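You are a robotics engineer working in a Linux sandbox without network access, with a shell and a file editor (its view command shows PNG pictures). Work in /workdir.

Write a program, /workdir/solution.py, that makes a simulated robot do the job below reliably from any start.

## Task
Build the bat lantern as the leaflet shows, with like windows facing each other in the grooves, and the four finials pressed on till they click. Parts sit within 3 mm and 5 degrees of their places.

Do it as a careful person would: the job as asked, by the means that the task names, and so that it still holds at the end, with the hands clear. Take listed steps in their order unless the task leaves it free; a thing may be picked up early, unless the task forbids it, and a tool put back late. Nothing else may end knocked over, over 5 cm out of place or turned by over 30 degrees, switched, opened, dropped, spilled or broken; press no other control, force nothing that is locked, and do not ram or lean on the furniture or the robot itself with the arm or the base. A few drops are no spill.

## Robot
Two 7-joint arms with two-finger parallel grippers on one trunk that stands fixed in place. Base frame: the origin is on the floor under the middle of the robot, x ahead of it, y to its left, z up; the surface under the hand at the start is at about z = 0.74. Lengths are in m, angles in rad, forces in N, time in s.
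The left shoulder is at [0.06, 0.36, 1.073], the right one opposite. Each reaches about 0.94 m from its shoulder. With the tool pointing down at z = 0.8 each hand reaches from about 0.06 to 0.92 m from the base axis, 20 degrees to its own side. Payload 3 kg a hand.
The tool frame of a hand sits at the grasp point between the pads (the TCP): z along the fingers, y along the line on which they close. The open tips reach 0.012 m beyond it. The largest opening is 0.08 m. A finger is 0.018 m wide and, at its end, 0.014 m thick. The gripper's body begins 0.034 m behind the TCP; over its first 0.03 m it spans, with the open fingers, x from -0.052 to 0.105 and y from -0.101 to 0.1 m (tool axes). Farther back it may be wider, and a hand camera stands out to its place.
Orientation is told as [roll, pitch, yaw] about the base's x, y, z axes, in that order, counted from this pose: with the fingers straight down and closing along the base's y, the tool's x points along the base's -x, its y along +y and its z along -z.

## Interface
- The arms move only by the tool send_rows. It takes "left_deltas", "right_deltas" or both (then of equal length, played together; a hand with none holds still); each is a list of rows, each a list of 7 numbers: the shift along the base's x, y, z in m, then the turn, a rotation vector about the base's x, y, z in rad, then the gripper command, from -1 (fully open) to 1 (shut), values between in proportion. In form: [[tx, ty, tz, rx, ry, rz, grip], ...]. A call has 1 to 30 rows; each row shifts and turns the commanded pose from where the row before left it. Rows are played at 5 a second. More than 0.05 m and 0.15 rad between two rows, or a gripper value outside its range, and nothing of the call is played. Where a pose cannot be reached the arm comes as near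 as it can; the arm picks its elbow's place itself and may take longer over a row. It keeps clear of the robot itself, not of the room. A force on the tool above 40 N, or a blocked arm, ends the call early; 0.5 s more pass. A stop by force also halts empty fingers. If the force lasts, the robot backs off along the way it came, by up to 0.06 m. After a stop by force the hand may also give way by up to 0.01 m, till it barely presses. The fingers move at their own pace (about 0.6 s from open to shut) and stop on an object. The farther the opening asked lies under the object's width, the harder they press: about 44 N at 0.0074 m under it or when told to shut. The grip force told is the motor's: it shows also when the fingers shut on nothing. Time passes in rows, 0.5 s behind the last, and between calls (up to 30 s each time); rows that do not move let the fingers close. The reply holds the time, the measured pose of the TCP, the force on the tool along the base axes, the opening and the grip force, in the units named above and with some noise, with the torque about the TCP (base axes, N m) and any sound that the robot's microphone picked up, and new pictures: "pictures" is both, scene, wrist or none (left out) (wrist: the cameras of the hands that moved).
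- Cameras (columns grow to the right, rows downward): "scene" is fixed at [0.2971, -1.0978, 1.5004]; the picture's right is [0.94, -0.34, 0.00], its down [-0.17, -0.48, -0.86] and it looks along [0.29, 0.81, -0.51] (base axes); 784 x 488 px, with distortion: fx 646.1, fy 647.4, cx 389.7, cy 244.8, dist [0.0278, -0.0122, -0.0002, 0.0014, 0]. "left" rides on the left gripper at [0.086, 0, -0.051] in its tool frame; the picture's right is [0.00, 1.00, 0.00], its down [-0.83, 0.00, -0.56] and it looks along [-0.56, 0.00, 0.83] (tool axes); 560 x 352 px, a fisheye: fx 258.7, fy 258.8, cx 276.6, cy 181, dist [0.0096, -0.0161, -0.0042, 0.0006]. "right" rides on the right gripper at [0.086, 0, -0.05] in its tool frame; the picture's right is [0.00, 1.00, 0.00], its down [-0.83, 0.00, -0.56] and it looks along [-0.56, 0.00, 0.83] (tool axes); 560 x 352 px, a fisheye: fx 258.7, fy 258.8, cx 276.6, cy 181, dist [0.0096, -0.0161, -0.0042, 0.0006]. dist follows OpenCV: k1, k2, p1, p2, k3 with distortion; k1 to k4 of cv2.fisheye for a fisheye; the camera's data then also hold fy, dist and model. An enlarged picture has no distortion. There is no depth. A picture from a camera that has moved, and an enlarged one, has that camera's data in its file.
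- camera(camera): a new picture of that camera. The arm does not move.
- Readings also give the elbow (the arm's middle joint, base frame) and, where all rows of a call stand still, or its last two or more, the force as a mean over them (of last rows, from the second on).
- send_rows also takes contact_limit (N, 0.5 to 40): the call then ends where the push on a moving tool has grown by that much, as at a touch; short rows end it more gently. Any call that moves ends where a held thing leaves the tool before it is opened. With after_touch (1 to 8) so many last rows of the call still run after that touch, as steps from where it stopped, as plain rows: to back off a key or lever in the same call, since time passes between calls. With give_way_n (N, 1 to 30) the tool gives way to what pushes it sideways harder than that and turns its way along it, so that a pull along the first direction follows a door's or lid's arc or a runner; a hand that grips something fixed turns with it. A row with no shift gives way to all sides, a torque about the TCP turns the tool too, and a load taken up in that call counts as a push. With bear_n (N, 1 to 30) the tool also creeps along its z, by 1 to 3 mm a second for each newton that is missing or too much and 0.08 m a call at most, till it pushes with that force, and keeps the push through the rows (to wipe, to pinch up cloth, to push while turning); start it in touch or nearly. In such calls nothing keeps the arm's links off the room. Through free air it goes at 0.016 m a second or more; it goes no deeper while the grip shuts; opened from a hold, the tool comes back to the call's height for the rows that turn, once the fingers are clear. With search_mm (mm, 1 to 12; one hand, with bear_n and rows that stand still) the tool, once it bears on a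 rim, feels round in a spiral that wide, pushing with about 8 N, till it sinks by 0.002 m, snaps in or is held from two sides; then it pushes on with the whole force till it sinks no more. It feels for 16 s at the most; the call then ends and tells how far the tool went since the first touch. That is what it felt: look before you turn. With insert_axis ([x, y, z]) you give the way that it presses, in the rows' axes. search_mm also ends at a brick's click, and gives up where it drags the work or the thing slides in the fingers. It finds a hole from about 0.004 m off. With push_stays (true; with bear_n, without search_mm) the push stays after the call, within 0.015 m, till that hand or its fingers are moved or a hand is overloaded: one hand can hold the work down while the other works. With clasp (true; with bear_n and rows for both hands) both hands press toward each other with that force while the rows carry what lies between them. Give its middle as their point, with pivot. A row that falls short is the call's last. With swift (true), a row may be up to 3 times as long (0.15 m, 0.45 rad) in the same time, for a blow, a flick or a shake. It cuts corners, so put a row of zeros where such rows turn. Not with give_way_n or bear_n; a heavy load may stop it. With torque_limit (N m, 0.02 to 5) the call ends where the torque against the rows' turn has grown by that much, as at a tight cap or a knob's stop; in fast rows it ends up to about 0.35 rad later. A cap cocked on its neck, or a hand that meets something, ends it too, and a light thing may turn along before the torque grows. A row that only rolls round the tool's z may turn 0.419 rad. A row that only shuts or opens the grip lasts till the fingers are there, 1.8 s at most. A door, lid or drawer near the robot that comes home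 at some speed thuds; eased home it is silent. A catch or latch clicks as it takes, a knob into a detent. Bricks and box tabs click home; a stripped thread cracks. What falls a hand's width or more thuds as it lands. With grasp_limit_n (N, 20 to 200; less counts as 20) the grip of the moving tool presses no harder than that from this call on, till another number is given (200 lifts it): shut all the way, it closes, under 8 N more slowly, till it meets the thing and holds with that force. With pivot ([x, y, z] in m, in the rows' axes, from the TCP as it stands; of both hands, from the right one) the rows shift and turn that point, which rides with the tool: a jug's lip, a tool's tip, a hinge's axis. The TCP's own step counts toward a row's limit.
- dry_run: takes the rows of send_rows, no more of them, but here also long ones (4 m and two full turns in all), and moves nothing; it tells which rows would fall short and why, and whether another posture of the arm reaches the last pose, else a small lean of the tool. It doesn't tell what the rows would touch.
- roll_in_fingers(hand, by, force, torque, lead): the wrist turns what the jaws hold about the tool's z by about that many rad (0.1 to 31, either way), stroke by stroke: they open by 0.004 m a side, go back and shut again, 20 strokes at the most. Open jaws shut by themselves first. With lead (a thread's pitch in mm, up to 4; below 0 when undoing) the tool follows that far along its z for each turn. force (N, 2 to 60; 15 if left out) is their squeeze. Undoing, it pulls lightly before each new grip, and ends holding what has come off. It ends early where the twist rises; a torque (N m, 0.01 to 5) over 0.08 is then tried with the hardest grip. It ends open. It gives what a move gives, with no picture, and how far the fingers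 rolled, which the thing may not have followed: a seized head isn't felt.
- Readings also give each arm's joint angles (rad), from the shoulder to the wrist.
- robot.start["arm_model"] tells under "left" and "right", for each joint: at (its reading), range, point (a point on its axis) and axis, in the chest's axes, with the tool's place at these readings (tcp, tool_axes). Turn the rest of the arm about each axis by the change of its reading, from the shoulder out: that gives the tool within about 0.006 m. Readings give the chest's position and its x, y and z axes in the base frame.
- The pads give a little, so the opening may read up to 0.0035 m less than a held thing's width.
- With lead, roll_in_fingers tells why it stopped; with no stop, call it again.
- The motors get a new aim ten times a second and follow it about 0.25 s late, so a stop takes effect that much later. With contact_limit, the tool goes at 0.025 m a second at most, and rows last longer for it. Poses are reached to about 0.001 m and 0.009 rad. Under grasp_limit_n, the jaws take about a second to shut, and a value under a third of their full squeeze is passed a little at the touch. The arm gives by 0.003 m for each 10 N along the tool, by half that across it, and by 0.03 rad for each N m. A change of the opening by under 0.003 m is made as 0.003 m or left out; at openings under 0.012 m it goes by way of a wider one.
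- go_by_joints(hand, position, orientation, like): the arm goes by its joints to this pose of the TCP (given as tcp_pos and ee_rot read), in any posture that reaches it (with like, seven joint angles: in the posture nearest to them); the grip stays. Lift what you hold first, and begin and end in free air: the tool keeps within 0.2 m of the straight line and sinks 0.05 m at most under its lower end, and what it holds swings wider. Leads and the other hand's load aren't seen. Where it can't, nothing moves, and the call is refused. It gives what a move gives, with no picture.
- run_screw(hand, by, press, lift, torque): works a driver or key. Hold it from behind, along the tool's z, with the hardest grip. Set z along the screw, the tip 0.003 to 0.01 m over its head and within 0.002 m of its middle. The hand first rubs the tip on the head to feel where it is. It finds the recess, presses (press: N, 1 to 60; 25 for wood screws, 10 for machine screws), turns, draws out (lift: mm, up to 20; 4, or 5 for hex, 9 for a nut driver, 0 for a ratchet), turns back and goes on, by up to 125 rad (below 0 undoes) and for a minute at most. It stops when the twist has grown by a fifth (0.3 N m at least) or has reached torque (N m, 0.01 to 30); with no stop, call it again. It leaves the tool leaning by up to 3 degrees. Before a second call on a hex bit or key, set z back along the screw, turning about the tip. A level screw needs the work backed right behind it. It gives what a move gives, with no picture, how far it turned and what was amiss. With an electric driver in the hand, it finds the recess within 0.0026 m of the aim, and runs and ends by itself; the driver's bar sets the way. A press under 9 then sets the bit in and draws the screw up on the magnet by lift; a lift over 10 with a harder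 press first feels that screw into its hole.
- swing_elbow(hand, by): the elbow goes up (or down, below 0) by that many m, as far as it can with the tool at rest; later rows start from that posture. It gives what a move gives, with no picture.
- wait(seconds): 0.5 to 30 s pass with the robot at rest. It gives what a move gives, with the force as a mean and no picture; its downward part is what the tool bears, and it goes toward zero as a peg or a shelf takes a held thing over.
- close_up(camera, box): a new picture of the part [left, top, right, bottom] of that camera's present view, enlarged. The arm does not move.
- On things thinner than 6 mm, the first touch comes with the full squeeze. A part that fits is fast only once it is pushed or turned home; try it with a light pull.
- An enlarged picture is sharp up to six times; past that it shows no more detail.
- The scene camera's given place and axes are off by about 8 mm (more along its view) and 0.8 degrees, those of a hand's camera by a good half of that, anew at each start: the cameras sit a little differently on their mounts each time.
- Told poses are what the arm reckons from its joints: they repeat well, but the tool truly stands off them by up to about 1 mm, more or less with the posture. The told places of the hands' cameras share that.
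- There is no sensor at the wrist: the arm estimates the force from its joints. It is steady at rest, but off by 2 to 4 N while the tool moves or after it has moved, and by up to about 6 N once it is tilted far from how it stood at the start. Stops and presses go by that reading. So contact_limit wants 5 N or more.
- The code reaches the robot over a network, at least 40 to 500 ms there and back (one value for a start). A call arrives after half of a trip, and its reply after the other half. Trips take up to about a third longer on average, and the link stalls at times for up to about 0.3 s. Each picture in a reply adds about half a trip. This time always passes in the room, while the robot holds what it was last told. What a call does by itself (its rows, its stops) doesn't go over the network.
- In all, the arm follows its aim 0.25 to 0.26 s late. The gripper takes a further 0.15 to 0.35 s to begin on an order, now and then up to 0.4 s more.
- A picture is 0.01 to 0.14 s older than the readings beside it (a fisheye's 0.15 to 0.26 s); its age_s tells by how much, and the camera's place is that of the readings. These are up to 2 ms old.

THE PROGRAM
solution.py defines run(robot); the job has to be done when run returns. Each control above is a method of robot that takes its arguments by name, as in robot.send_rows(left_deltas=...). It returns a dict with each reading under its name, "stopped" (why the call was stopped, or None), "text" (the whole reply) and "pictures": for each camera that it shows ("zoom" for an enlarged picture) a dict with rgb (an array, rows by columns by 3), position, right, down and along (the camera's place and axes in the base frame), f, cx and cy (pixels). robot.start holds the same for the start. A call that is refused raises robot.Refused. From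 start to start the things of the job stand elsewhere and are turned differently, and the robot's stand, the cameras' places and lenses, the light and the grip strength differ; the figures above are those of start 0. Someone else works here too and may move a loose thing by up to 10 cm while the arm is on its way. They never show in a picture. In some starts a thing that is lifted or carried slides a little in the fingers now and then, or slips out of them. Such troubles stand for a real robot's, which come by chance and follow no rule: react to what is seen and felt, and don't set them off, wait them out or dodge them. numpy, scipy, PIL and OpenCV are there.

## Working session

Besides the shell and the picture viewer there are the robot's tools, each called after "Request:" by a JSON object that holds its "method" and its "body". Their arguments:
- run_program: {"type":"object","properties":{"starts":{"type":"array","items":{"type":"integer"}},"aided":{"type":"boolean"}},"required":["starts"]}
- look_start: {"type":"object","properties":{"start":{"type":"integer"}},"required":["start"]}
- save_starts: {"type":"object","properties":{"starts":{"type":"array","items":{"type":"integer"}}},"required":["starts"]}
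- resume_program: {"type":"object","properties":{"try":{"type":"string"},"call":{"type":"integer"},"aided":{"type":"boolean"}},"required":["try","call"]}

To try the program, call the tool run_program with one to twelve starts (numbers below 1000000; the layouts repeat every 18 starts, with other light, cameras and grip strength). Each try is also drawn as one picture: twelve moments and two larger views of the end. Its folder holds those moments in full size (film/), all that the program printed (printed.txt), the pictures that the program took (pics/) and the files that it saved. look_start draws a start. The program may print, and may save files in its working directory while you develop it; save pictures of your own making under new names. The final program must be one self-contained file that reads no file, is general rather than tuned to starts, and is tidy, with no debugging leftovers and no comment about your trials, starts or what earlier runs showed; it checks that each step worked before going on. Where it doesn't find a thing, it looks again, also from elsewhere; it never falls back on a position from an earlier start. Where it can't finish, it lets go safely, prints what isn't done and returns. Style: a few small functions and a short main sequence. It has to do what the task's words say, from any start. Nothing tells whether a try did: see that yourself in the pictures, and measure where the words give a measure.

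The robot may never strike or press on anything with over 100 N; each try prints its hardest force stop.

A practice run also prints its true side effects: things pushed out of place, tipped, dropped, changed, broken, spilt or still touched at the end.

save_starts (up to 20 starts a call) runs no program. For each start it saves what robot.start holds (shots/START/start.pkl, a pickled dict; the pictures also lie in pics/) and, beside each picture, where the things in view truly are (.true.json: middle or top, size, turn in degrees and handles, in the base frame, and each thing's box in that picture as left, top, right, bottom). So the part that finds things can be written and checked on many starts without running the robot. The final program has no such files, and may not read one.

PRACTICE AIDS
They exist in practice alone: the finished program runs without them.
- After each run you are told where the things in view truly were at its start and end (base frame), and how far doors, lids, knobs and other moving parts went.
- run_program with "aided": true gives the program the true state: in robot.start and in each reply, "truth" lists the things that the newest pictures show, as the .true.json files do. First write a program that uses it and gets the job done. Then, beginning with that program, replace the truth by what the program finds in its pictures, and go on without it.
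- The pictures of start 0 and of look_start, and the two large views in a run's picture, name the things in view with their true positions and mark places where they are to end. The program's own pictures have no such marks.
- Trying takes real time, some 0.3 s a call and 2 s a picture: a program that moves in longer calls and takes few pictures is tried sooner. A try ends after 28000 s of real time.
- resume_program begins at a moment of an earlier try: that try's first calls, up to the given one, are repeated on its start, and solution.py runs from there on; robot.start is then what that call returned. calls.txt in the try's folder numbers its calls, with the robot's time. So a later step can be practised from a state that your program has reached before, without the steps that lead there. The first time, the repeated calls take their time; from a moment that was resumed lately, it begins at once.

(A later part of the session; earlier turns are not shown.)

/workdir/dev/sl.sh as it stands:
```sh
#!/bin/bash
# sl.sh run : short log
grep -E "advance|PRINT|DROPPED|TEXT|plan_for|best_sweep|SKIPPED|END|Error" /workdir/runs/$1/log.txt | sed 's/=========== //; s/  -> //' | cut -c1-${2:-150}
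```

```bash
cd /workdir; sed -n '302,366p;460,466p' runs/025_start93/log.txt | grep -v "LANTERN sh" | cut -c1-240
```

```text
 671.1 advance =========== finial #11 try 1 call 333
 671.1   -> plan_for finial w23 left -92/-5>-15/0 aside cost 27.3 goal [559.0, 150.0, 747.0]
 679.0    nof#175 FINIAL sh 0.60 (0.61/255) moved [0.33, -0.01, 0.22] [-0.16, 1.23, 0.18] at [607.9, 288.1, 747.5] rpy[-90.9, 83.2, -168.4] 
 684.9       play l {'contact_limit': 7} err [0.43, -0.4, 5.42] [0.15, -0.32, 0.29] z 762.1 F [-0.1, -1.8, 2.7] w 0.0338 stopped in row 7 touchan
 685.9 PRINT the fingers met something beside the finial
 692.1 advance =========== finial #11 try 2 call 341
 692.1 search ['finial']
 697.5    rest1#177 FINIAL sh 0.80 (0.84/190 0.74/168) moved [0.0, 0.0, 0.0] [0.0, 0.0, 0.0] at [608.1, 288.1, 746.2] rpy[-75.9, 80.2, -155.3] 
 706.8    nof#178 FINIAL sh 0.73 (0.81/190 0.69/245) moved [0.41, 0.1, -1.4] [-2.06, -0.88, 1.05] at [608.3, 288.2, 745.8] rpy[-76.3, 80.7, -154.7] 
 706.8 advance =========== finial #11 try 3 call 354
 706.8   -> plan_for finial w23 left -17/-10>59/15 aside cost 27.3 goal [559.0, 150.0, 747.0]
 713.0    nof#179 FINIAL sh 0.59 (0.58/248) moved [-0.95, 0.45, 0.71] [-0.9, -0.52, 0.63] at [606.9, 288.6, 747.9] rpy[-83.5, 81.2, -161.1] 
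 719.6       play l {'contact_limit': 7} err [0.32, 0.27, -0.26] [0.03, 0.09, 0.13] z 758.6 F [0.0, -0.9, 1.1] w 0.0331 
 723.5   -> pick w 0.0216
 727.8    nof#181 FINIAL sh 0.68 (0.50/224 0.86/220) moved [-0.66, 0.55, -0.61] [0.15, -0.63, 0.44] at [558.9, 150.4, 776.9] rpy[-2.1, -88.9, -177.8] 
 734.1       play l {'contact_limit': 7} err [-0.01, -0.18, 4.42] [-0.1, 0.09, 0.12] z 756.6 F [-0.2, -0.2, 0.7] w 0.0137 stopped in row 11 toucha
 738.4    nof#182 FINIAL sh 0.27 (0.27/193) moved [-2.7, -3.37, -0.03] [-0.08, -0.21, -11.98] at [556.6, 146.2, 747.2] rpy[14.4, -89.8, 153.6] 
 738.4 PRINT the finial did not stay where it was put
 744.4 advance =========== finial #11 try 4 call 373
 744.4 search ['finial']
 749.6    rest1#184 FINIAL sh 0.44 (0.39/245 0.56/190) moved [0.0, 0.0, 0.0] [0.0, 0.0, 0.0] at [555.8, 145.5, 747.7] rpy[119.0, -88.2, 40.8] 
 749.6    rest13#186 FINIAL sh 0.73 (0.62/193 0.80/242) moved [0.0, 0.0, 0.0] [0.0, 0.0, 0.0] at [561.6, 135.1, 746.3] rpy[43.1, 88.6, 107.7] 
 762.5    nof#187 FINIAL sh 0.74 (0.71/193 0.83/164) moved [0.56, -0.09, -2.23] [1.41, 0.56, -0.61] at [561.8, 135.0, 745.1] rpy[63.8, 87.7, 127.9] 
 762.5 advance =========== finial #11 try 5 call 388
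 762.5   -> plan_for finial w15 left -114/-30>-90/44 aside cost 13.3 goal [570.0, 147.0, 742.0]
 769.1    nof#188 FINIAL sh 0.77 (0.78/168) moved [0.21, -0.09, -0.39] [0.69, 2.96, -0.58] at [561.3, 135.0, 746.9] rpy[97.7, 84.9, 161.2] 
 775.6       play l {'contact_limit': 7} err [0.74, -0.64, -0.04] [0.14, 0.12, 0.28] z 758.1 F [2.6, 1.4, 1.5] w 0.025 
 779.5   -> pick w 0.0137
 783.9    nof#190 FINIAL sh 0.79 (0.80/100 -) moved [-0.48, -0.15, -0.25] [0.72, -0.72, 0.63] at [569.7, 147.2, 771.7] rpy[1.0, -14.1, -89.8] 
 789.8       play l {'contact_limit': 7} err [0.04, -0.25, 5.72] [-0.26, -0.13, -0.02] z 757.2 F [-2.4, -2.1, 0.5] w 0.0137 stopped in row 9 touchan
 794.0    nof#191 FINIAL sh 0.81 (0.81/162) moved [-0.2, 1.17, 0.95] [0.33, -0.36, -4.71] at [570.1, 147.9, 740.8] rpy[0.3, 0.2, -94.7] 
 794.0 advance =========== finial #11 try 6 call 405
 794.0   -> plan_for finial w15 left -94/-14>-29/-14 seat cost 6.7 goal [802.0, 31.0, 859.0]
 812.1    nof#192 FINIAL sh 0.69 (0.70/172) moved [-0.44, -0.33, -0.3] [2.18, -0.13, -1.26] at [569.6, 147.5, 739.5] rpy[0.3, 2.4, -96.0] 
 819.9       play l {'contact_limit': 7} err [-0.43, -0.06, -0.18] [0.39, 0.12, 0.26] z 754.6 F [-0.1, -0.7, -0.5] w 0.0238 
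 823.8   -> pick w 0.0139
 828.0    nof#195 FINIAL sh 0.94 (0.94/112 0.91/35) moved [0.58, -0.21, 0.59] [-1.07, -2.59, -0.03] at [802.9, 31.0, 894.2] rpy[0.6, -2.7, -29.9] 
 828.0    nof#196 FRAME sh 0.96 (0.98/449 0.95/778) moved [0.01, 0.0, 0.09] [0.03, 0.04, -0.02] at [761.5, 70.5, 857.1] rpy[-0.0, 0.0, 0.1] 
 828.0   -> aim goal [801.6, 30.6, 860.1] rpy[0.0, 0.0, -29.9] hold [2.2, 0.1, 13.8] rpy[-179.6, -12.2, -180.0]
 837.6       play l {'contact_limit': 7} err [0.5, 0.0, 8.51] [-0.02, -0.25, 0.02] z 876.1 F [-1.1, -1.3, 2.3] w 0.0139 stopped in row 16 toucha
 839.9       play l {'bear_n': 24, 'insert_axis': [0, 0, -1]} err  z 874.1 F [-1.3, -1.2, 23.8] w 0.0139 
 839.9   -> push_in True off [3.19, -1.52, 0.07] [-0.6, -0.77, 0.06]
 843.9       play l {} err [-3.4, 1.1, -18.8] [0.42, 0.62, 0.01] z 905.8 F [1.1, -2.1, 0.8] w 0.024 
 843.9    nof#199 FINIAL sh 0.60 (0.56/168 0.66/165) moved [-0.77, -0.7, 0.8] [1.04, 0.93, 0.05] at [800.8, 29.9, 860.9] rpy[1.0, 0.9, 0.2] 
 843.9   -> advance off 1.6
 843.9 advance =========== finial #11 try 7 call 424
 843.9 PRINT the finial has not clicked
 851.1 advance =========== finial #12 try 1 call 426
 851.1   -> plan_for finial w23 left 66/1>-90/0 aside cost 25.5 goal [559.0, 110.0, 747.0]
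 857.4    nof#200 FINIAL sh 0.83 (0.82/141) moved [0.24, 0.06, 0.6] [-0.12, 0.58, -2.64] at [826.8, 268.3, 753.9] rpy[69.5, 88.5, -136.7] 
 864.1       play l {'contact_limit': 7} err [0.32, 0.17, -0.6] [-0.05, 0.02, 0.02] z 758.6 F [-0.1, -1.7, 2.8] w 0.0338 
 868.0   -> pick w 0.0216
 876.2    nof#202 FINIAL sh 0.81 (0.69/132 0.91/93) moved [0.43, -0.61, -0.23] [-0.49, -0.43, 0.93] at [559.3, 109.5, 776.6] rpy[74.3, -89.6, 106.8] 
 881.9       play l {'contact_limit': 7} err [0.36, -0.04, 5.04] [0.03, 0.09, -0.0] z 752.8 F [-1.0, -0.7, 1.6] w 0.0216 stopped in row 8 touchan
 885.9    nof#203 FINIAL sh 0.79 (0.79/141) moved [-0.17, 1.67, 0.35] [0.07, -0.66, -0.95] at [559.0, 111.3, 747.6] rpy[-6.7, -89.3, -174.3] 
1162.0 advance =========== finial #11 try 8 call 572
1162.0 PRINT the finial has not clicked
1170.0 advance =========== finial #11 try 9 call 574
1170.0 PRINT the finial has not clicked
1172.8 advance =========== finial #11 try 10 call 576
1172.8 PRINT the finial has not clicked
1175.4 advance =========== finial #11 try 11 call 578
```

```bash
cd /workdir; ls runs/025_start93 | grep -v jpg; grep -n "bear" runs/025_start93/calls.txt | cut -c1-300 | head; grep -n "bear_n': 24\|push_in" runs/025_start93/log.txt | cut -c1-200; grep -h "bear_n': 24" -A1 runs/025_start8[0-5]/log.txt | cut -c1-170 | grep -v "^--" | head -50
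```

```text
calls.txt
film
film.png
fits.pkl
log.txt
pics
printed.txt
solution.py
states.pkl
72: 150.4   -> push_in True off [-0.13, 0.29, 0.96] [0.03, -0.04, -0.09]
87: 188.9   -> push_in True off [0.98, -0.45, 1.18] [0.08, -0.37, 0.11]
102: 219.9   -> push_in True off [0.57, 0.03, 0.64] [0.22, -0.25, 0.36]
117: 256.0   -> push_in True off [0.79, -0.18, 0.69] [-0.12, -0.31, -0.13]
132: 288.7   -> push_in True off [0.1, -0.42, 0.49] [-0.11, -0.06, -0.13]
297: 668.1   -> push_in True off [0.48, -0.34, 0.57] [-0.18, -0.13, 0.18]
349: 839.9       play l {'bear_n': 24, 'insert_axis': [0, 0, -1]} err  z 874.1 F [-1.3, -1.2, 23.8] w 0.0139 
350: 839.9   -> push_in True off [3.19, -1.52, 0.07] [-0.6, -0.77, 0.06]
388: 961.5       play l {'bear_n': 24, 'insert_axis': [0, 0, -1]} err  z 872.4 F [-3.2, -1.1, 24.0] w 0.0139 
389: 961.5   -> push_in True off [3.44, -1.15, -0.74] [-0.6, -0.57, -0.08]
416:1041.0       play l {'bear_n': 24, 'insert_axis': [0, 0, -1]} err  z 872.9 F [-2.7, 1.7, 24.4] w 0.0142 
417:1041.0   -> push_in True off [2.87, -2.34, -0.13] [-0.24, -0.69, 0.08]
453:1157.8       play l {'bear_n': 24, 'insert_axis': [0, 0, -1]} err  z 872.3 F [-2.7, -0.7, 23.4] w 0.0142 
454:1157.8   -> push_in True off [1.8, -1.13, -0.36] [-0.6, -0.66, -0.14]
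 798.0       play r {'bear_n': 24, 'insert_axis': [0, 0, -1]} err  z 872.5 F [-0.1, -0.4, 23.2] w 0.0137 
 798.0   -> push_in True off [2.02, 1.71, -2.41] [0.29, -0.88, 0.14]
 881.4       play r {'bear_n': 24, 'insert_axis': [0, 0, -1]} err  z 872.6 F [-0.3, -0.6, 24.4] w 0.0141 
 881.4   -> push_in True off [2.4, 1.59, -1.63] [0.57, -0.66, -0.36]
1114.2       play r {'bear_n': 24, 'insert_axis': [0, 0, -1]} err  z 872.6 F [-1.7, -1.9, 23.8] w 0.0141 
1114.2   -> push_in True off [2.05, 2.56, -1.36] [0.34, -0.59, 0.1]
1198.8       play l {'bear_n': 24, 'insert_axis': [0, 0, -1]} err  z 872.4 F [-1.3, -1.0, 25.3] w 0.0137 
1198.8   -> push_in True off [2.21, -2.32, -1.12] [-0.63, -0.88, -0.17]
 678.0       play r {'bear_n': 24, 'insert_axis': [0, 0, -1]} err  z 872.8 F [-1.7, 0.9, 24.7] w 0.0136 
 678.0   -> push_in True off [2.48, 0.86, -1.0] [-0.05, -0.22, -0.23]
 766.7       play l {'bear_n': 24, 'insert_axis': [0, 0, -1]} err  z 872.9 F [-1.0, 1.0, 23.4] w 0.014 
 766.7   -> push_in True off [2.05, -1.91, -0.41] [-0.32, -0.62, 0.08]
 853.8       play r {'bear_n': 24, 'insert_axis': [0, 0, -1]} err  z 872.2 F [-0.5, -2.4, 23.1] w 0.0142 
 853.8   -> push_in True off [2.05, 1.14, -0.08] [0.34, -0.34, 0.08]
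 939.1       play r {'bear_n': 24, 'insert_axis': [0, 0, -1]} err  z 872.5 F [-1.9, 0.4, 25.0] w 0.0142 
 939.1   -> push_in True off [2.19, 1.27, -1.13] [0.36, -0.59, -0.2]
 633.7       play l {'bear_n': 24, 'insert_axis': [0, 0, -1]} err  z 873.1 F [-2.6, -0.9, 23.0] w 0.014 
 633.7   -> push_in True off [2.62, -1.35, -0.21] [-0.48, -0.55, 0.29]
 710.8       play l {'bear_n': 24, 'insert_axis': [0, 0, -1]} err  z 872.4 F [-3.4, -1.1, 23.5] w 0.0137 
 710.8   -> push_in True off [3.09, -2.27, -1.72] [-0.47, -0.7, -0.02]
 828.1       play r {'bear_n': 24, 'insert_axis': [0, 0, -1]} err  z 872.4 F [-2.2, 1.5, 23.5] w 0.014 
 828.1   -> push_in True off [2.31, 1.97, -1.05] [0.1, -0.89, 0.36]
 946.3       play r {'bear_n': 24, 'insert_axis': [0, 0, -1]} err  z 872.5 F [-2.0, -0.3, 23.9] w 0.0137 
 946.3   -> push_in True off [2.3, 2.3, -1.72] [0.34, -0.72, 0.18]
 705.5       play r {'bear_n': 24, 'insert_axis': [0, 0, -1]} err  z 872.4 F [-1.7, -1.1, 24.4] w 0.0138 
 705.5   -> push_in True off [3.47, 1.44, -0.29] [0.57, -1.05, -0.13]
 823.5       play r {'bear_n': 24, 'insert_axis': [0, 0, -1]} err  z 872.3 F [-1.9, -0.8, 23.8] w 0.014 
 823.5   -> push_in True off [3.06, 1.82, -0.92] [0.37, -0.58, 0.18]
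 935.4       play l {'bear_n': 24, 'insert_axis': [0, 0, -1]} err  z 872.2 F [-0.2, -0.5, 24.2] w 0.0138 
 935.4   -> push_in True off [1.99, -2.03, -1.1] [-0.63, -0.73, 0.2]
1010.1       play l {'bear_n': 24, 'insert_axis': [0, 0, -1]} err  z 872.6 F [-1.0, 0.9, 23.3] w 0.0138 
1010.1   -> push_in True off [1.99, -0.93, -0.08] [-0.12, -0.45, 0.2]
 748.1       play r {'bear_n': 24, 'insert_axis': [0, 0, -1]} err  z 872.8 F [-4.8, -1.6, 24.1] w 0.0143 
 748.1   -> push_in True off [2.39, 1.37, -0.29] [0.12, -0.57, -0.03]
 843.1       play r {'bear_n': 24, 'insert_axis': [0, 0, -1]} err  z 873.2 F [-1.3, -1.4, 23.6] w 0.0143 
 843.1   -> push_in True off [2.17, 1.61, -0.41] [0.55, -0.56, 0.07]
 934.7       play r {'bear_n': 24, 'insert_axis': [0, 0, -1]} err  z 873.0 F [-2.2, -2.1, 24.2] w 0.0143 
 934.7   -> push_in True off [3.09, 1.89, -1.12] [0.5, -0.54, 0.08]
1022.3       play r {'bear_n': 24, 'insert_axis': [0, 0, -1]} err  z 873.1 F [-3.0, -0.9, 24.8] w 0.0143 
1022.3   -> push_in True off [2.59, 1.94, -2.06] [0.31, -0.56, 0.14]
 650.2       play r {'bear_n': 24, 'insert_axis': [0, 0, -1]} err  z 871.9 F [-0.8, -1.6, 24.1] w 0.0141 
 650.2   -> push_in True off [3.27, 2.01, -1.56] [0.49, -1.04, -0.2]
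 733.7       play r {'bear_n': 24, 'insert_axis': [0, 0, -1]} err  z 872.2 F [-0.4, -1.9, 24.4] w 0.0141 
 733.7   -> push_in True off [2.82, 1.97, -0.47] [0.56, -0.72, -0.04]
 827.1       play r {'bear_n': 24, 'insert_axis': [0, 0, -1]} err  z 872.0 F [-0.9, -1.2, 23.4] w 0.0134 
 827.1   -> push_in True off [2.84, 1.48, -2.01] [0.03, -1.09, 0.05]
 918.4       play l {'bear_n': 24, 'insert_axis': [0, 0, -1]} err  z 872.9 F [0.8, 1.6, 22.7] w 0.0138 
 918.4   -> push_in True off [2.08, -1.97, -0.1] [-0.27, -0.78, 0.33]
```

View /workdir/runs/025_start93/film.png

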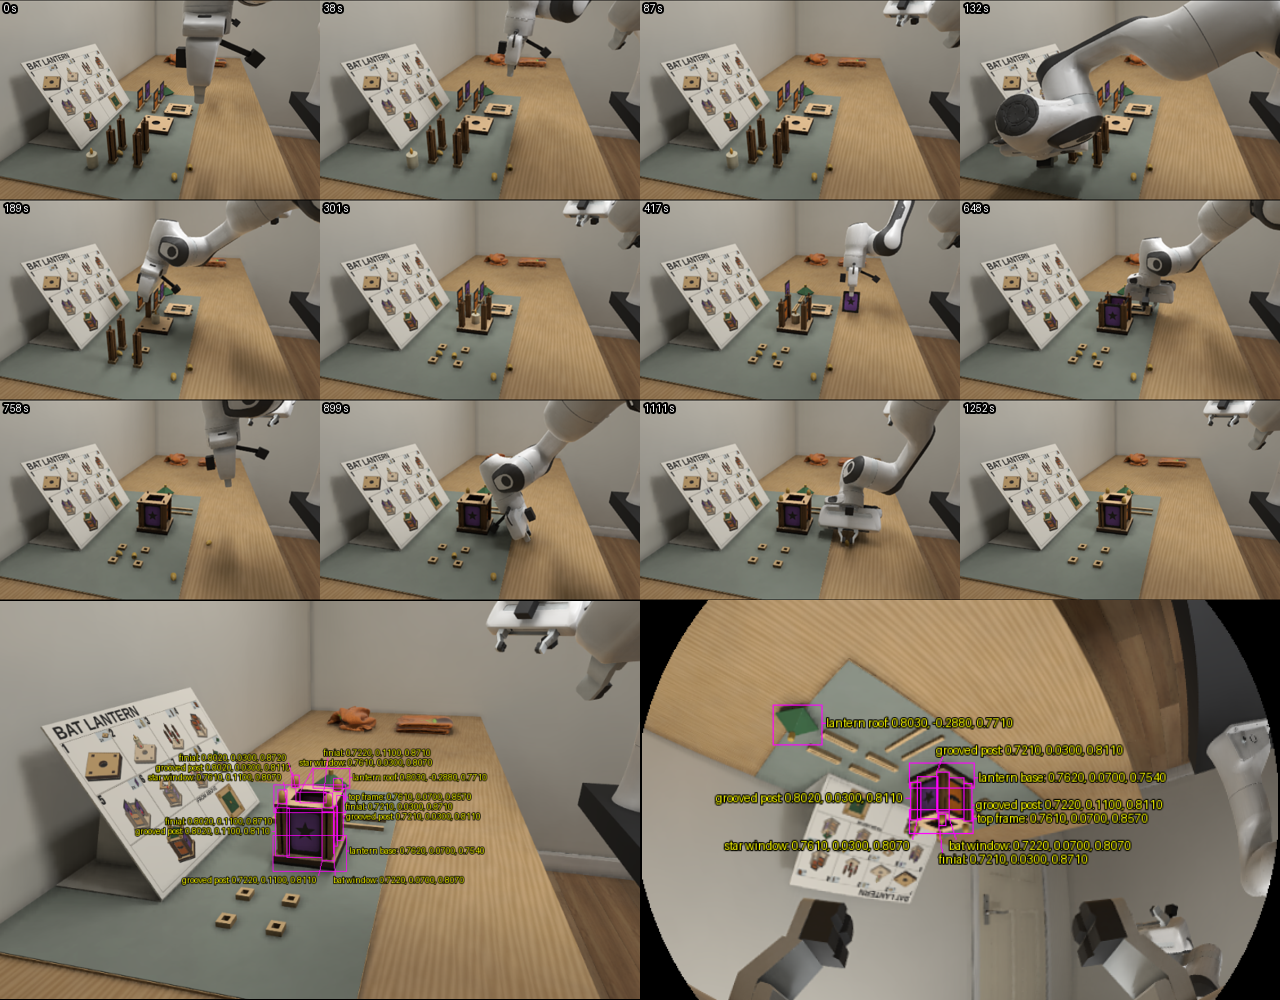

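```bash
cd /workdir; grep -n -B7 -A3 "fell short" runs/025_start80/log.txt | grep -v "LANTERN sh" | cut -c1-250; echo; grep -n -B6 -A3 "40 N" runs/025_start81/log.txt | cut -c1-250
```

```text
293- 648.7    nof#171 FINIAL sh 0.61 (0.83/118 0.39/113) moved [1.11, 0.96, -1.57] [1.11, -0.27, 0.08] at [442.3, 142.2, 770.0] rpy[1.0, -15.3, -0.1] 
294- 654.2       play l {'contact_limit': 7} err [1.19, 0.23, 5.73] [-0.02, -0.05, 0.13] z 758.7 F [0.5, 0.9, -0.4] w 0.0135 stopped in row 9 touchan
295- 658.2    nof#172 FINIAL sh 0.85 (0.85/162) moved [0.75, -0.06, 0.68] [-0.23, -0.18, -1.99] at [442.9, 140.6, 740.5] rpy[-0.2, -0.4, -2.0] 
296- 658.2 advance =========== finial #12 try 1 call 366
297- 658.2   -> plan_for finial w15 left -118/45>-90/-30 aside cost 13.5 goal [436.0, 223.0, 742.0]
298- 666.9       play l {} err [-22.38, 53.2, -2.25] [-25.56, -35.28, 25.79] z 815.0 F [-0.7, -1.4, 0.2] w 0.0234 
299: 666.9 PRINT the left arm did not arrive: it fell short
300- 671.7 advance =========== finial #13 try 1 call 371
301- 671.7   -> plan_for finial w15 left 154/45>-59/-30 aside cost 14.8 goal [526.0, 186.0, 748.0]
302- 683.8       play l {} err [1.39, 1.46, 0.57] [0.33, -0.04, 0.19] z 818.3 F [0.2, -1.4, 0.9] w 0.0255 
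--
311- 716.6    nof#178 FINIAL sh 0.85 (0.94/164 0.79/247) moved [0.99, 0.23, -1.93] [-0.4, 2.87, 0.61] at [779.3, 286.2, 751.3] rpy[-79.8, 79.6, 159.3] 
312- 716.6 advance =========== finial #13 try 3 call 393
313- 716.6   -> plan_for finial w23 left -30/-4>90/14 aside cost 25.6 goal [437.0, -99.0, 747.0]
314- 724.9    nof#179 FINIAL sh 0.82 (0.83/141) moved [-0.88, 0.38, 0.92] [-0.55, 0.77, -0.76] at [777.7, 286.5, 754.2] rpy[-85.3, 79.4, 153.1] 
315- 732.3       play l {'contact_limit': 7} err [-0.33, 0.03, -0.48] [0.04, -0.15, 0.12] z 759.2 F [0.3, -1.3, 0.5] w 0.0331 
316- 735.9   -> pick w 0.0215
317- 742.8       play l {} err [82.95, 98.32, 136.82] [-1.13, -39.98, -39.6] z 919.9 F [0.2, -1.0, 0.1] w 0.0215 
318: 742.8 PRINT the left arm did not arrive: it fell short
319- 744.0       TEXT ['heard: thud']
320- 745.8 advance =========== finial #14 try 1 call 406
321- 745.8   -> plan_for finial w15 left -50/45>-90/-30 aside cost 13.9 goal [436.0, 223.0, 742.0]
322- 751.8       play l {} err [-3.33, -216.96, 100.17] [-10.57, -41.32, 85.57] z 920.1 F [0.4, -2.1, -0.2] w 0.0255 
323: 751.8 PRINT the left arm did not arrive: it fell short
324- 754.6 advance =========== finial #11 try 8 call 411
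325- 754.6   -> plan_for finial w15 right 28/0>32/0 seat cost 4.2 goal [678.0, -10.0, 860.0]
326- 770.8    nof#180 FINIAL sh 0.85 (0.85/188) moved [0.84, -0.25, 0.52] [-0.59, 1.83, -0.82] at [443.8, 140.4, 740.4] rpy[-0.9, 1.4, -2.8] 

298- 718.3       play r {'contact_limit': 7} err [0.46, 0.09, 5.52] [-0.09, -0.05, -0.08] z 755.2 F [0.8, 1.3, 1.7] w 0.0136 stopped in row 10 toucha
299- 722.6    nof#158 FINIAL sh 0.85 (0.84/162) moved [-0.92, 0.23, 0.76] [-0.66, 0.13, -0.33] at [394.4, -129.4, 740.3] rpy[0.1, 0.5, 89.7] 
300- 722.6 advance =========== finial #12 try 3 call 358
301- 722.6   -> plan_for finial w15 left -30/0>-37/0 seat cost 4.3 goal [633.0, -80.0, 860.0]
302- 738.3    nof#159 FINIAL sh 0.84 (0.84/191) moved [1.03, 1.09, 1.06] [0.33, -0.45, 0.7] at [395.4, -128.2, 740.6] rpy[-0.3, 0.2, 90.4] 
303- 744.8       play l {'contact_limit': 7} err [0.57, 0.04, 0.53] [0.12, 0.01, -0.05] z 754.1 F [0.2, -0.9, 1.3] w 0.024 
304: 746.1       play l {} err  z 755.4 F [-0.8, 0.4, 4.3] w 0.014 stopped in row 1 passed its limit at 40 N (the readings are 
305- 749.1   -> pick w 0.0140
306- 752.5    nof#160 LANTERN sh 0.76 (0.76/2158) moved [-0.2, -0.44, 0.47] [-0.03, 0.01, -0.04] at [588.0, -114.1, 746.0] rpy[-0.0, 0.0, -7.4] 
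307- 752.5    nof#161 LANTERN sh 0.84 (0.84/2992) moved [0.81, 1.0, 0.56] [-0.02, 0.0, -0.01] at [588.8, -113.1, 746.5] rpy[-0.1, 0.0, -7.4] 
```

```bash
cd /workdir; dev/sl.sh 025_start80 | sed -n '1,12p;38,100p'; sed -n 1,200p src/b_shapes.py
```

```text
   0.0 advance base #0 try 1 call 0
 112.3 advance SEATED
 112.3 advance candle #1 try 1 call 68
 112.3 plan_for candle w30 left -19/0>-27/0 seat cost 2.2 goal [635.0, 28.0, 756.0]
 141.0 advance SEATED
 141.0 advance post #2 try 1 call 85
 141.0 plan_for post w18 left 2/0>2/0 seat cost 2.1 goal [675.0, -10.0, 752.0]
 169.8 advance SEATED
 169.8 advance post #3 try 1 call 103
 169.8 plan_for post w18 left 2/0>-87/0 seat cost 2.1 goal [672.0, 69.0, 752.0]
 203.3 advance SEATED
 203.3 advance post #4 try 1 call 124
 523.9 plan_for finial w15 left 86/11>-30/14 aside cost 16.1 goal [442.0, 139.0, 742.0]
 535.9 PRINT the finial is not where it was seen
 541.3 advance finial #11 try 4 call 296
 570.7 advance finial #11 try 5 call 318
 570.7 plan_for finial w15 right 91/18>29/14 aside cost 17.5 goal [451.0, -98.0, 742.0]
 580.6 PRINT the finial is not where it was seen
 585.6 advance finial #11 try 6 call 324
 620.2 advance finial #11 try 7 call 348
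 620.2 plan_for finial w15 left -88/-30>0/44 aside cost 13.4 goal [442.0, 141.0, 742.0]
 658.2 advance finial #12 try 1 call 366
 658.2 plan_for finial w15 left -118/45>-90/-30 aside cost 13.5 goal [436.0, 223.0, 742.0]
 666.9 PRINT the left arm did not arrive: it fell short
 671.7 advance finial #13 try 1 call 371
 671.7 plan_for finial w15 left 154/45>-59/-30 aside cost 14.8 goal [526.0, 186.0, 748.0]
 683.8 PRINT the finial is not where it was seen
 689.0 advance finial #13 try 2 call 377
 716.6 advance finial #13 try 3 call 393
 716.6 plan_for finial w23 left -30/-4>90/14 aside cost 25.6 goal [437.0, -99.0, 747.0]
 742.8 PRINT the left arm did not arrive: it fell short
 744.0       TEXT ['heard: thud']
 745.8 advance finial #14 try 1 call 406
 745.8 plan_for finial w15 left -50/45>-90/-30 aside cost 13.9 goal [436.0, 223.0, 742.0]
 751.8 PRINT the left arm did not arrive: it fell short
 754.6 advance finial #11 try 8 call 411
 754.6 plan_for finial w15 right 28/0>32/0 seat cost 4.2 goal [678.0, -10.0, 860.0]
 798.0       TEXT ['heard: snap']
 801.7 advance SEATED
 801.7 advance finial #12 try 9 call 432
 801.7 plan_for finial w15 left -118/45>-90/-30 aside cost 13.6 goal [441.0, 104.0, 742.0]
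 840.3 advance finial #12 try 10 call 450
 840.3 plan_for finial w15 right 30/0>32/0 seat cost 4.5 goal [674.0, 70.0, 860.0]
 881.4       TEXT ['heard: snap']
 885.2 advance SEATED
 885.2 advance finial #13 try 11 call 471
 905.4 advance finial #13 try 12 call 486
 905.4 plan_for NONE finial
 905.4 plan_for NONE finial
 905.4 plan_for NONE finial
 905.4 best_sweep right [562.5, -30.4, 771.4] rpy[180.0, -45.0, 90.0] pull [-45.0, 0.0, 0.0]
 951.3 advance finial #13 try 13 call 501
1002.2 advance finial #13 try 14 call 535
1002.2 plan_for finial w23 left 11/-9>-105/-15 aside cost 25.5 goal [434.0, -19.0, 747.0]
1040.3 advance finial #14 try 9 call 554
1040.3 plan_for finial w15 left -50/45>-90/-30 aside cost 13.9 goal [438.0, 184.0, 742.0]
1072.7 advance finial #14 try 10 call 572
1072.7 plan_for finial w15 right 27/0>32/0 seat cost 4.2 goal [594.0, 66.0, 860.0]
1114.2       TEXT ['heard: snap']
1117.8 advance SEATED
1117.8 advance finial #13 try 15 call 594
1117.8 plan_for finial w15 right -179/-30>90/44 aside cost 13.2 goal [450.0, -136.0, 742.0]
1154.7 advance finial #13 try 16 call 613
1154.7 plan_for finial w15 left -32/0>-27/0 seat cost 4.1 goal [598.0, -13.0, 860.0]
1198.8       TEXT ['heard: snap']
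1202.4 advance SEATED
1202.4 advance roof #15 try 1 call 635
1202.4 plan_for roof w13 right 72/0>2/0 seat cost 2.2 goal [634.0, 28.0, 854.0]
1243.8 advance SEATED
1251.2 PRINT The lantern is built.
1251.2 END real 1220 s cpu 213


# ---------------------------------------------------------------- the kit

CORNERS = [(40, -40), (40, 40), (-40, -40), (-40, 40)]
SOCKETS = [(-10, 165), (65, 165), (-10, 235), (65, 235)]
STANDS = [(40, -150), (110, -150), (40, -260), (110, -260)]
DOWN, LYING = spin(Y, 180), spin(Y, 90)


def window_shape(half_figure):
    figure = half_figure + [(-x, z) for x, z in half_figure[::-1] if x]
    pane = [(x * 18.1 + 8 * np.cos(a), 45 + z * 28.4 + 8 * np.sin(a))
            for quarter, (x, z) in enumerate(((1, 1), (-1, 1), (-1, -1), (1, -1)))
            for a in (quarter * 90 + np.arange(0, 91, 30)) * DEG]
    return Shape([block(34.5, 1.5, 0, 90)], [(np.array([(x, depth * side, z) for x, z in line + line[:1]]), Y * side)
                                             for line, depth in ((pane, 0.45), (figure, 0.75)) for side in (1, -1)])


def post_shape():
    groove = np.array([(9, y, z) for y, z in ((-2.1, 100.5), (-2.1, 9.5), (2.1, 9.5), (2.1, 100.5))])
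    marks = [(moved(turn, outline), moved(turn, normal)) for turn in (spin(Z, a) for a in range(0, 360, 90))
             for outline, normal in ((groove, X), (rectangle(2, 2.1, 100.5, 7)[:4], Z))]
    return Shape([block(5, 5, 0, 9.5), block(9, 9, 9.5, 100.5), lathed((100.5, 3), (114.5, 3), (116, 1.5))], marks)


def frame_shape():
    """The top frame is seen as one slab with marks, and it is in the way as four bars."""
    outlines = [rectangle(29, 29, 3)] + [circle(3.4, 3, *xy) for xy in CORNERS]
    frame = Shape([block(52, 52, -3, 3)], [(line * (1, 1, side), Z * side) for side in (1, -1) for line in outlines])
    frame.bodies = Shape([moved(spin(Z, a), block(11.5, 52, -3, 3, 40.5)) for a in range(0, 360, 90)]).bodies
    return frame


BASE = Shape([block(56, 56, 0, 16)], [(circle(15.6, 16), Z)] + [(rectangle(5.3, 5.3, 16, *xy), Z) for xy in CORNERS])
CANDLE = Shape([lathed((0, 15), (38.5, 15), (40, 13.5)), lathed((39, 2), (43.5, 3.9), (46, 4.3), (52, 3.1), (59, 0.2))])
POST = post_shape()
BAT = window_shape([(0, 38.1), (2.6, 42.8), (6.3, 39.9), (9.1, 44.4), (13.6, 41.7), (16.7, 47.1), (22.8, 46.3),
                    (19.4, 53), (12.1, 55.5), (7.9, 51.2), (3.6, 50.3), (2.8, 55.7), (1.6, 53)])
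STAR = window_shape([(0, 65.1), (4.7, 52.6), (17.9, 51.9), (7.8, 43.7), (11.1, 30.6), (0, 37.9)])
WINDOWS = (BAT, STAR)
FRAME = frame_shape()
FINIAL = Shape([lathed((0, 7.5), (12, 7.5), (15.5, 6.1), (22, 0.5))], [(circle(3.3, 0), -Z)], spacing=0.6)
ROOF = Shape([block(28.1, 28.1, 0, 6), np.r_[block(33, 33, 6, 7.2), rectangle(6.7, 6.7, 35.4)],
              lathed((35.4, 6.5), (49, 6.5), (51, 4.8))])
BOARD = Shape([block(11.2, 11.2, 0, 9, *xy) for xy in SOCKETS] + [block(8, 40.8, 0, 12, *xy) for xy in STANDS]
              + [block(59, 4, 0, 9, -60, y) for y in (-128, -172)], [(rectangle(260, 360, 0, 120), Z)], spacing=3)
LEAFLET = np.r_[rectangle(100, 212, 0, 278), rectangle(5, 212, 262, 333)]
BACKDROP = Shape([LEAFLET, block(10, 600, 0, 600, 395)], spacing=8)

Grip = namedtuple("Grip", "site width cost clearance")
Kind = namedtuple("Kind", "name shape tint turns depth rests grips")


def grips(site, width, most_lean, cost=0, clearance=1.2):
    """Ways to hold a part by a site, with the fingers closing along the site's y and their tips clear of the floor."""
    return [Grip(site @ spin(Y, lean) @ DOWN, width * MM, cost, clearance * MM)
            for lean in range(-most_lean, most_lean + 1, 15)]


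def askew_site(shape, degrees):
    """The site between the two spots where the pads meet a lying shape that is turned against them."""
    turn = spin(X, degrees) @ LYING
    reach = shape.corners @ turn[:3, 1]
    spots = [shape.corners[abs(reach - end) < 0.6 * MM].mean(0) for end in (reach.min(), reach.max())]
    return pose(np.mean(spots, axis=0)) @ turn


def post_grips():
    """Across the post, with the fingers along it or at right angles to it."""
    for z, cost in ((89, 0), (75, 4), (60, 4), (42, 6), (25, 6)):
        yield from grips(at(0, 0, z), 18, 120, cost)
        yield from grips(at(7, 0, z) @ LYING, 18, 30, cost + 10, clearance=11)


def window_grips():
    """By the faces at the top, by the side edges, or by the faces anywhere round the rim."""
    yield from grips(at(0, 0, 79), 3, 15)
    for z, cost in ((80, 2), (62, 5), (40, 8), (15, 8)):
        yield from grips(at(0, 0, z, 90), 69, 135, cost, clearance=0)
    for x, z, side in ((0, 83, 0), (26, 81, 45), (28, 60, 90), (28, 30, 90), (26, 9, 135), (0, 7, 180)):
        yield from grips(at(x, 0, z) @ spin(Y, side), 3, 45, 10)


def finial_grips():
    """Across the finial, or askew between its tip and its foot."""
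    yield from grips(at(0, 0, 10.5), 15, 105)
    for askew, cost in ((15, 5), (30, 12), (45, 12), (60, 3), (75, 3), (90, 3)):
        for turn in {askew, 180 - askew, 180 + askew, 360 - askew}:
            yield from grips(askew_site(FINIAL, turn), 23, 30, cost)


UPRIGHT_OR_LYING = [np.eye(4), LYING]
WINDOW_RESTS = [np.eye(4), spin(X, 90)]
KINDS = {kind.name: kind for kind in (
    Kind("base", BASE, (0.44, 0.38, 0.9), 4, 0, [np.eye(4)], []),
    Kind("candle", CANDLE, (0.17, 0.14, 0.9), 36, 6 * MM, UPRIGHT_OR_LYING, grips(at(0, 0, 30), 30, 90)),
    Kind("post", POST, (0.84, 0.88, -1.9), 4, 9.5 * MM, UPRIGHT_OR_LYING, [*post_grips()]),
    Kind("bat window", BAT, (1.37, 2.1, -0.8), 2, 91 * MM, WINDOW_RESTS, [*window_grips()]),
    Kind("star window", STAR, (1.03, -1.7, -2), 2, 91 * MM, WINDOW_RESTS, [*window_grips()]),
    Kind("top frame", FRAME, (0.44, 0.38, 0.9), 4, 15.5 * MM, [np.eye(4)],
         grips(at(0, 40.5, 0), 23, 30) + grips(at(0, 40.5, 0, 180), 23, 30)),
    Kind("finial", FINIAL, (0.49, 1.15, 0), 12, 9.5 * MM, UPRIGHT_OR_LYING, [*finial_grips()]),
    Kind("roof", ROOF, (-0.98, 0.73, -1), 4, 6 * MM, [np.eye(4)],
         grips(at(0, 0, 46.5), 13, 30) + grips(at(0, 0, 6.6), 66, 150, 10, clearance=0)))}


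class Part:
    """One piece: its seat on the base, the points of other parts that bear it, and where it is now."""

    def __init__(self, name, seat, supports=(), holder=None):
        self.kind, self.shape = KINDS[name], KINDS[name].shape
        self.seat, self.supports, self.holder = seat, supports, holder
        self.place, self.last_seen, self.seated, self.snapped = None, None, False, False
        self.tries, self.grasps = 0, []

    def lose(self):
        self.place, self.last_seen, self.seated = None, self.place, False

    def corners(self):
        return moved(self.place, self.shape.corners)

    def middle(self):
        return moved(self.last_seen if self.place is None else self.place, self.shape.middle)


def lantern_parts():
    """All parts in the leaflet's order."""
    base = Part("base", np.eye(4))
    on_base = [(base, (*xy, 16)) for xy in CORNERS]
    posts = [Part("post", at(*xy, 6.5), on_base, at(*socket, 0)) for xy, socket in zip(CORNERS, SOCKETS)]
    windows, names = [], ["bat window"] * 2 + ["star window"] * 2
    for name, (x, y), stand in zip(names, [(40, 0), (-40, 0), (0, 40), (0, -40)], STANDS):
        grooves = [(post, ((4 * u + x) / 5, (4 * v + y) / 5, 107))
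                   for post, (u, v) in zip(posts, CORNERS) if u == x or v == y]
        windows.append(Part(name, at(x, y, 16, 90 if x else 0), grooves, at(*stand, 0, 90)))
    on_pins = [(post, (*xy, 122)) for post, xy in zip(posts, CORNERS)]
    frame = Part("top frame", at(0, 0, 110), on_pins, at(-60, -150, 12))
    on_frame = [(frame, (*xy, 113)) for xy in CORNERS]
    return [base, Part("candle", at(0, 0, 10), on_base), *posts, *windows, frame,
            *[Part("finial", at(*xy, 113), on_frame) for xy in CORNERS], Part("roof", at(0, 0, 107), on_frame)]
```

```bash
cd /workdir; sed -n '366,372p;400,412p' runs/025_start80/calls.txt | cut -c1-700; sed -n '244,296p' runs/025_start80/log.txt | grep -v "LANTERN sh" | cut -c1-230
```

```text
366 658.3 s close_up
367 660.0 s send_rows
368 666.1 s send_rows
369 666.9 s send_rows
370 667.9 s send_rows
371 671.7 s send_rows
372 673.3 s send_rows
400 733.5 s send_rows
401 734.3 s send_rows
402 735.9 s send_rows
403 742.0 s send_rows
404 742.8 s send_rows
405 744.0 s send_rows
406 745.8 s send_rows
407 747.4 s send_rows
408 749.1 s send_rows
409 751.8 s send_rows
410 753.0 s send_rows
411 754.6 s send_rows
412 765.7 s send_rows
 506.9 advance =========== finial #11 try 2 call 275
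 506.9 search ['finial']
 511.9    rest1#139 FINIAL sh 0.11 (0.11/146 -) moved [0.0, 0.0, 0.0] [0.0, 0.0, 0.0] at [649.9, 161.0, 753.6] rpy[-124.2, 86.0, 138.1] 
 511.9    rest13#141 FINIAL sh 0.65 (0.48/170 0.81/194) moved [0.0, 0.0, 0.0] [0.0, 0.0, 0.0] at [560.8, 111.4, 745.6] rpy[17.9, -4.8, -3.8] 
 523.9    nof#142 FINIAL sh 0.45 (0.30/171 0.62/194) moved [0.63, 0.99, -1.31] [-0.15, 2.22, 0.57] at [561.1, 112.7, 746.9] rpy[17.7, -2.6, -3.2] 
 523.9    nof#143 FINIAL sh 0.60 (0.60/170) moved [0.85, 2.41, 0.61] [8.65, -13.23, 0.17] at [561.3, 114.1, 748.8] rpy[27.8, -17.3, -5.5] 
 523.9    nof#144 FINIAL sh 0.63 (0.64/191) moved [-0.02, -0.84, -2.0] [-8.06, 15.69, 1.0] at [560.9, 113.3, 747.8] rpy[18.5, -2.2, -2.9] 
 523.9 advance =========== finial #11 try 3 call 290
 523.9   -> plan_for finial w15 left 86/11>-30/14 aside cost 16.1 goal [442.0, 139.0, 742.0]
 535.9    nof#145 FINIAL sh 0.38 (0.40/162) moved [-0.36, -3.04, -0.12] [-2.51, 1.44, -0.86] at [560.5, 110.4, 748.1] rpy[15.9, -1.0, -3.7] 
 535.9 PRINT the finial is not where it was seen
 541.3 advance =========== finial #11 try 4 call 296
 541.3 search ['finial']
 545.8    rest1#147 FINIAL sh 0.58 (0.63/172 0.53/169) moved [0.0, 0.0, 0.0] [0.0, 0.0, 0.0] at [562.4, 113.4, 745.6] rpy[27.1, -15.6, -10.2] 
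 545.8    rest13#149 FINIAL sh 0.61 (0.97/157 0.41/264) moved [0.0, 0.0, 0.0] [0.0, 0.0, 0.0] at [560.7, 102.2, 751.7] rpy[-56.6, 85.7, 37.4] 
 545.8    rest84#151 FINIAL sh 0.60 (0.94/157 0.39/264) moved [0.0, 0.0, 0.0] [0.0, 0.0, 0.0] at [560.8, 102.2, 751.4] rpy[87.5, 3.5, -176.0] 
 560.7    rest1#153 FINIAL sh 0.66 (0.56/192 0.74/192) moved [0.0, 0.0, 0.0] [0.0, 0.0, 0.0] at [561.1, 112.0, 745.1] rpy[18.1, -4.4, -1.1] 
 570.7    nof#154 FINIAL sh 0.45 (0.24/171 0.63/192) moved [0.08, -0.24, -0.31] [-0.4, 1.69, -0.49] at [561.0, 113.0, 747.9] rpy[17.7, -2.8, -1.6] 
 570.7    nof#155 FINIAL sh 0.64 (0.64/171) moved [0.32, 0.23, 1.21] [6.83, -15.3, 0.4] at [561.3, 113.5, 749.4] rpy[25.5, -19.6, -2.3] 
 570.7    nof#156 FINIAL sh 0.58 (0.59/192) moved [-0.01, -1.03, -2.81] [-9.62, 7.12, 4.21] at [561.1, 112.4, 746.9] rpy[15.7, -12.2, 4.7] 
 570.7 advance =========== finial #11 try 5 call 318
 570.7   -> plan_for finial w15 right 91/18>29/14 aside cost 17.5 goal [451.0, -98.0, 742.0]
 580.6    nof#157 FINIAL sh 0.48 (0.49/162) moved [2.03, 0.46, -0.27] [1.69, 1.7, 3.18] at [563.1, 113.4, 748.1] rpy[17.6, -10.7, 7.5] 
 580.6 PRINT the finial is not where it was seen
 585.6 advance =========== finial #11 try 6 call 324
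 585.6 search ['finial']
 591.8    rest1#159 FINIAL sh 0.55 (0.64/171 0.47/172) moved [0.0, 0.0, 0.0] [0.0, 0.0, 0.0] at [562.7, 113.7, 747.5] rpy[25.0, -19.8, -0.5] 
 591.8    rest13#161 FINIAL sh 0.59 (0.97/157 0.27/176) moved [0.0, 0.0, 0.0] [0.0, 0.0, 0.0] at [561.6, 102.2, 752.1] rpy[67.7, 83.4, 162.0] 
 591.8    rest84#163 FINIAL sh 0.61 (0.96/157 0.29/176) moved [0.0, 0.0, 0.0] [0.0, 0.0, 0.0] at [561.6, 102.2, 752.0] rpy[87.3, -6.1, -175.6] 
 606.6    rest1#165 FINIAL sh 0.53 (0.56/162 0.51/168) moved [0.0, 0.0, 0.0] [0.0, 0.0, 0.0] at [562.3, 115.3, 745.9] rpy[15.6, -12.2, 16.4] 
 606.6    rest13#167 FINIAL sh 0.69 (0.75/249 0.62/178) moved [0.0, 0.0, 0.0] [0.0, 0.0, 0.0] at [562.1, 102.1, 752.7] rpy[-47.0, 87.8, 46.8] 
 620.2    nof#168 FINIAL sh 0.70 (0.94/146 0.55/248) moved [-0.64, 0.05, -1.17] [1.09, -1.97, -0.11] at [561.4, 102.1, 752.2] rpy[-75.2, 86.3, 18.5] 
 620.2 advance =========== finial #11 try 7 call 348
 620.2   -> plan_for finial w15 left -88/-30>0/44 aside cost 13.4 goal [442.0, 141.0, 742.0]
 630.0    nof#169 FINIAL sh 0.87 (0.88/167) moved [-0.18, -0.2, -0.91] [-1.15, -1.75, -0.15] at [560.9, 101.9, 752.4] rpy[-103.4, 84.6, -9.7] 
 636.1       play l {'contact_limit': 7} err [0.09, 0.13, -0.5] [-0.05, -0.27, -0.07] z 763.8 F [1.2, -1.6, 0.1] w 0.0251 
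 639.7   -> pick w 0.0135
 648.7    nof#171 FINIAL sh 0.61 (0.83/118 0.39/113) moved [1.11, 0.96, -1.57] [1.11, -0.27, 0.08] at [442.3, 142.2, 770.0] rpy[1.0, -15.3, -0.1] 
 654.2       play l {'contact_limit': 7} err [1.19, 0.23, 5.73] [-0.02, -0.05, 0.13] z 758.7 F [0.5, 0.9, -0.4] w 0.0135 stopped in row 9 touchan
 658.2    nof#172 FINIAL sh 0.85 (0.85/162) moved [0.75, -0.06, 0.68] [-0.23, -0.18, -1.99] at [442.9, 140.6, 740.5] rpy[-0.2, -0.4, -2.0] 
 658.2 advance =========== finial #12 try 1 call 366
```

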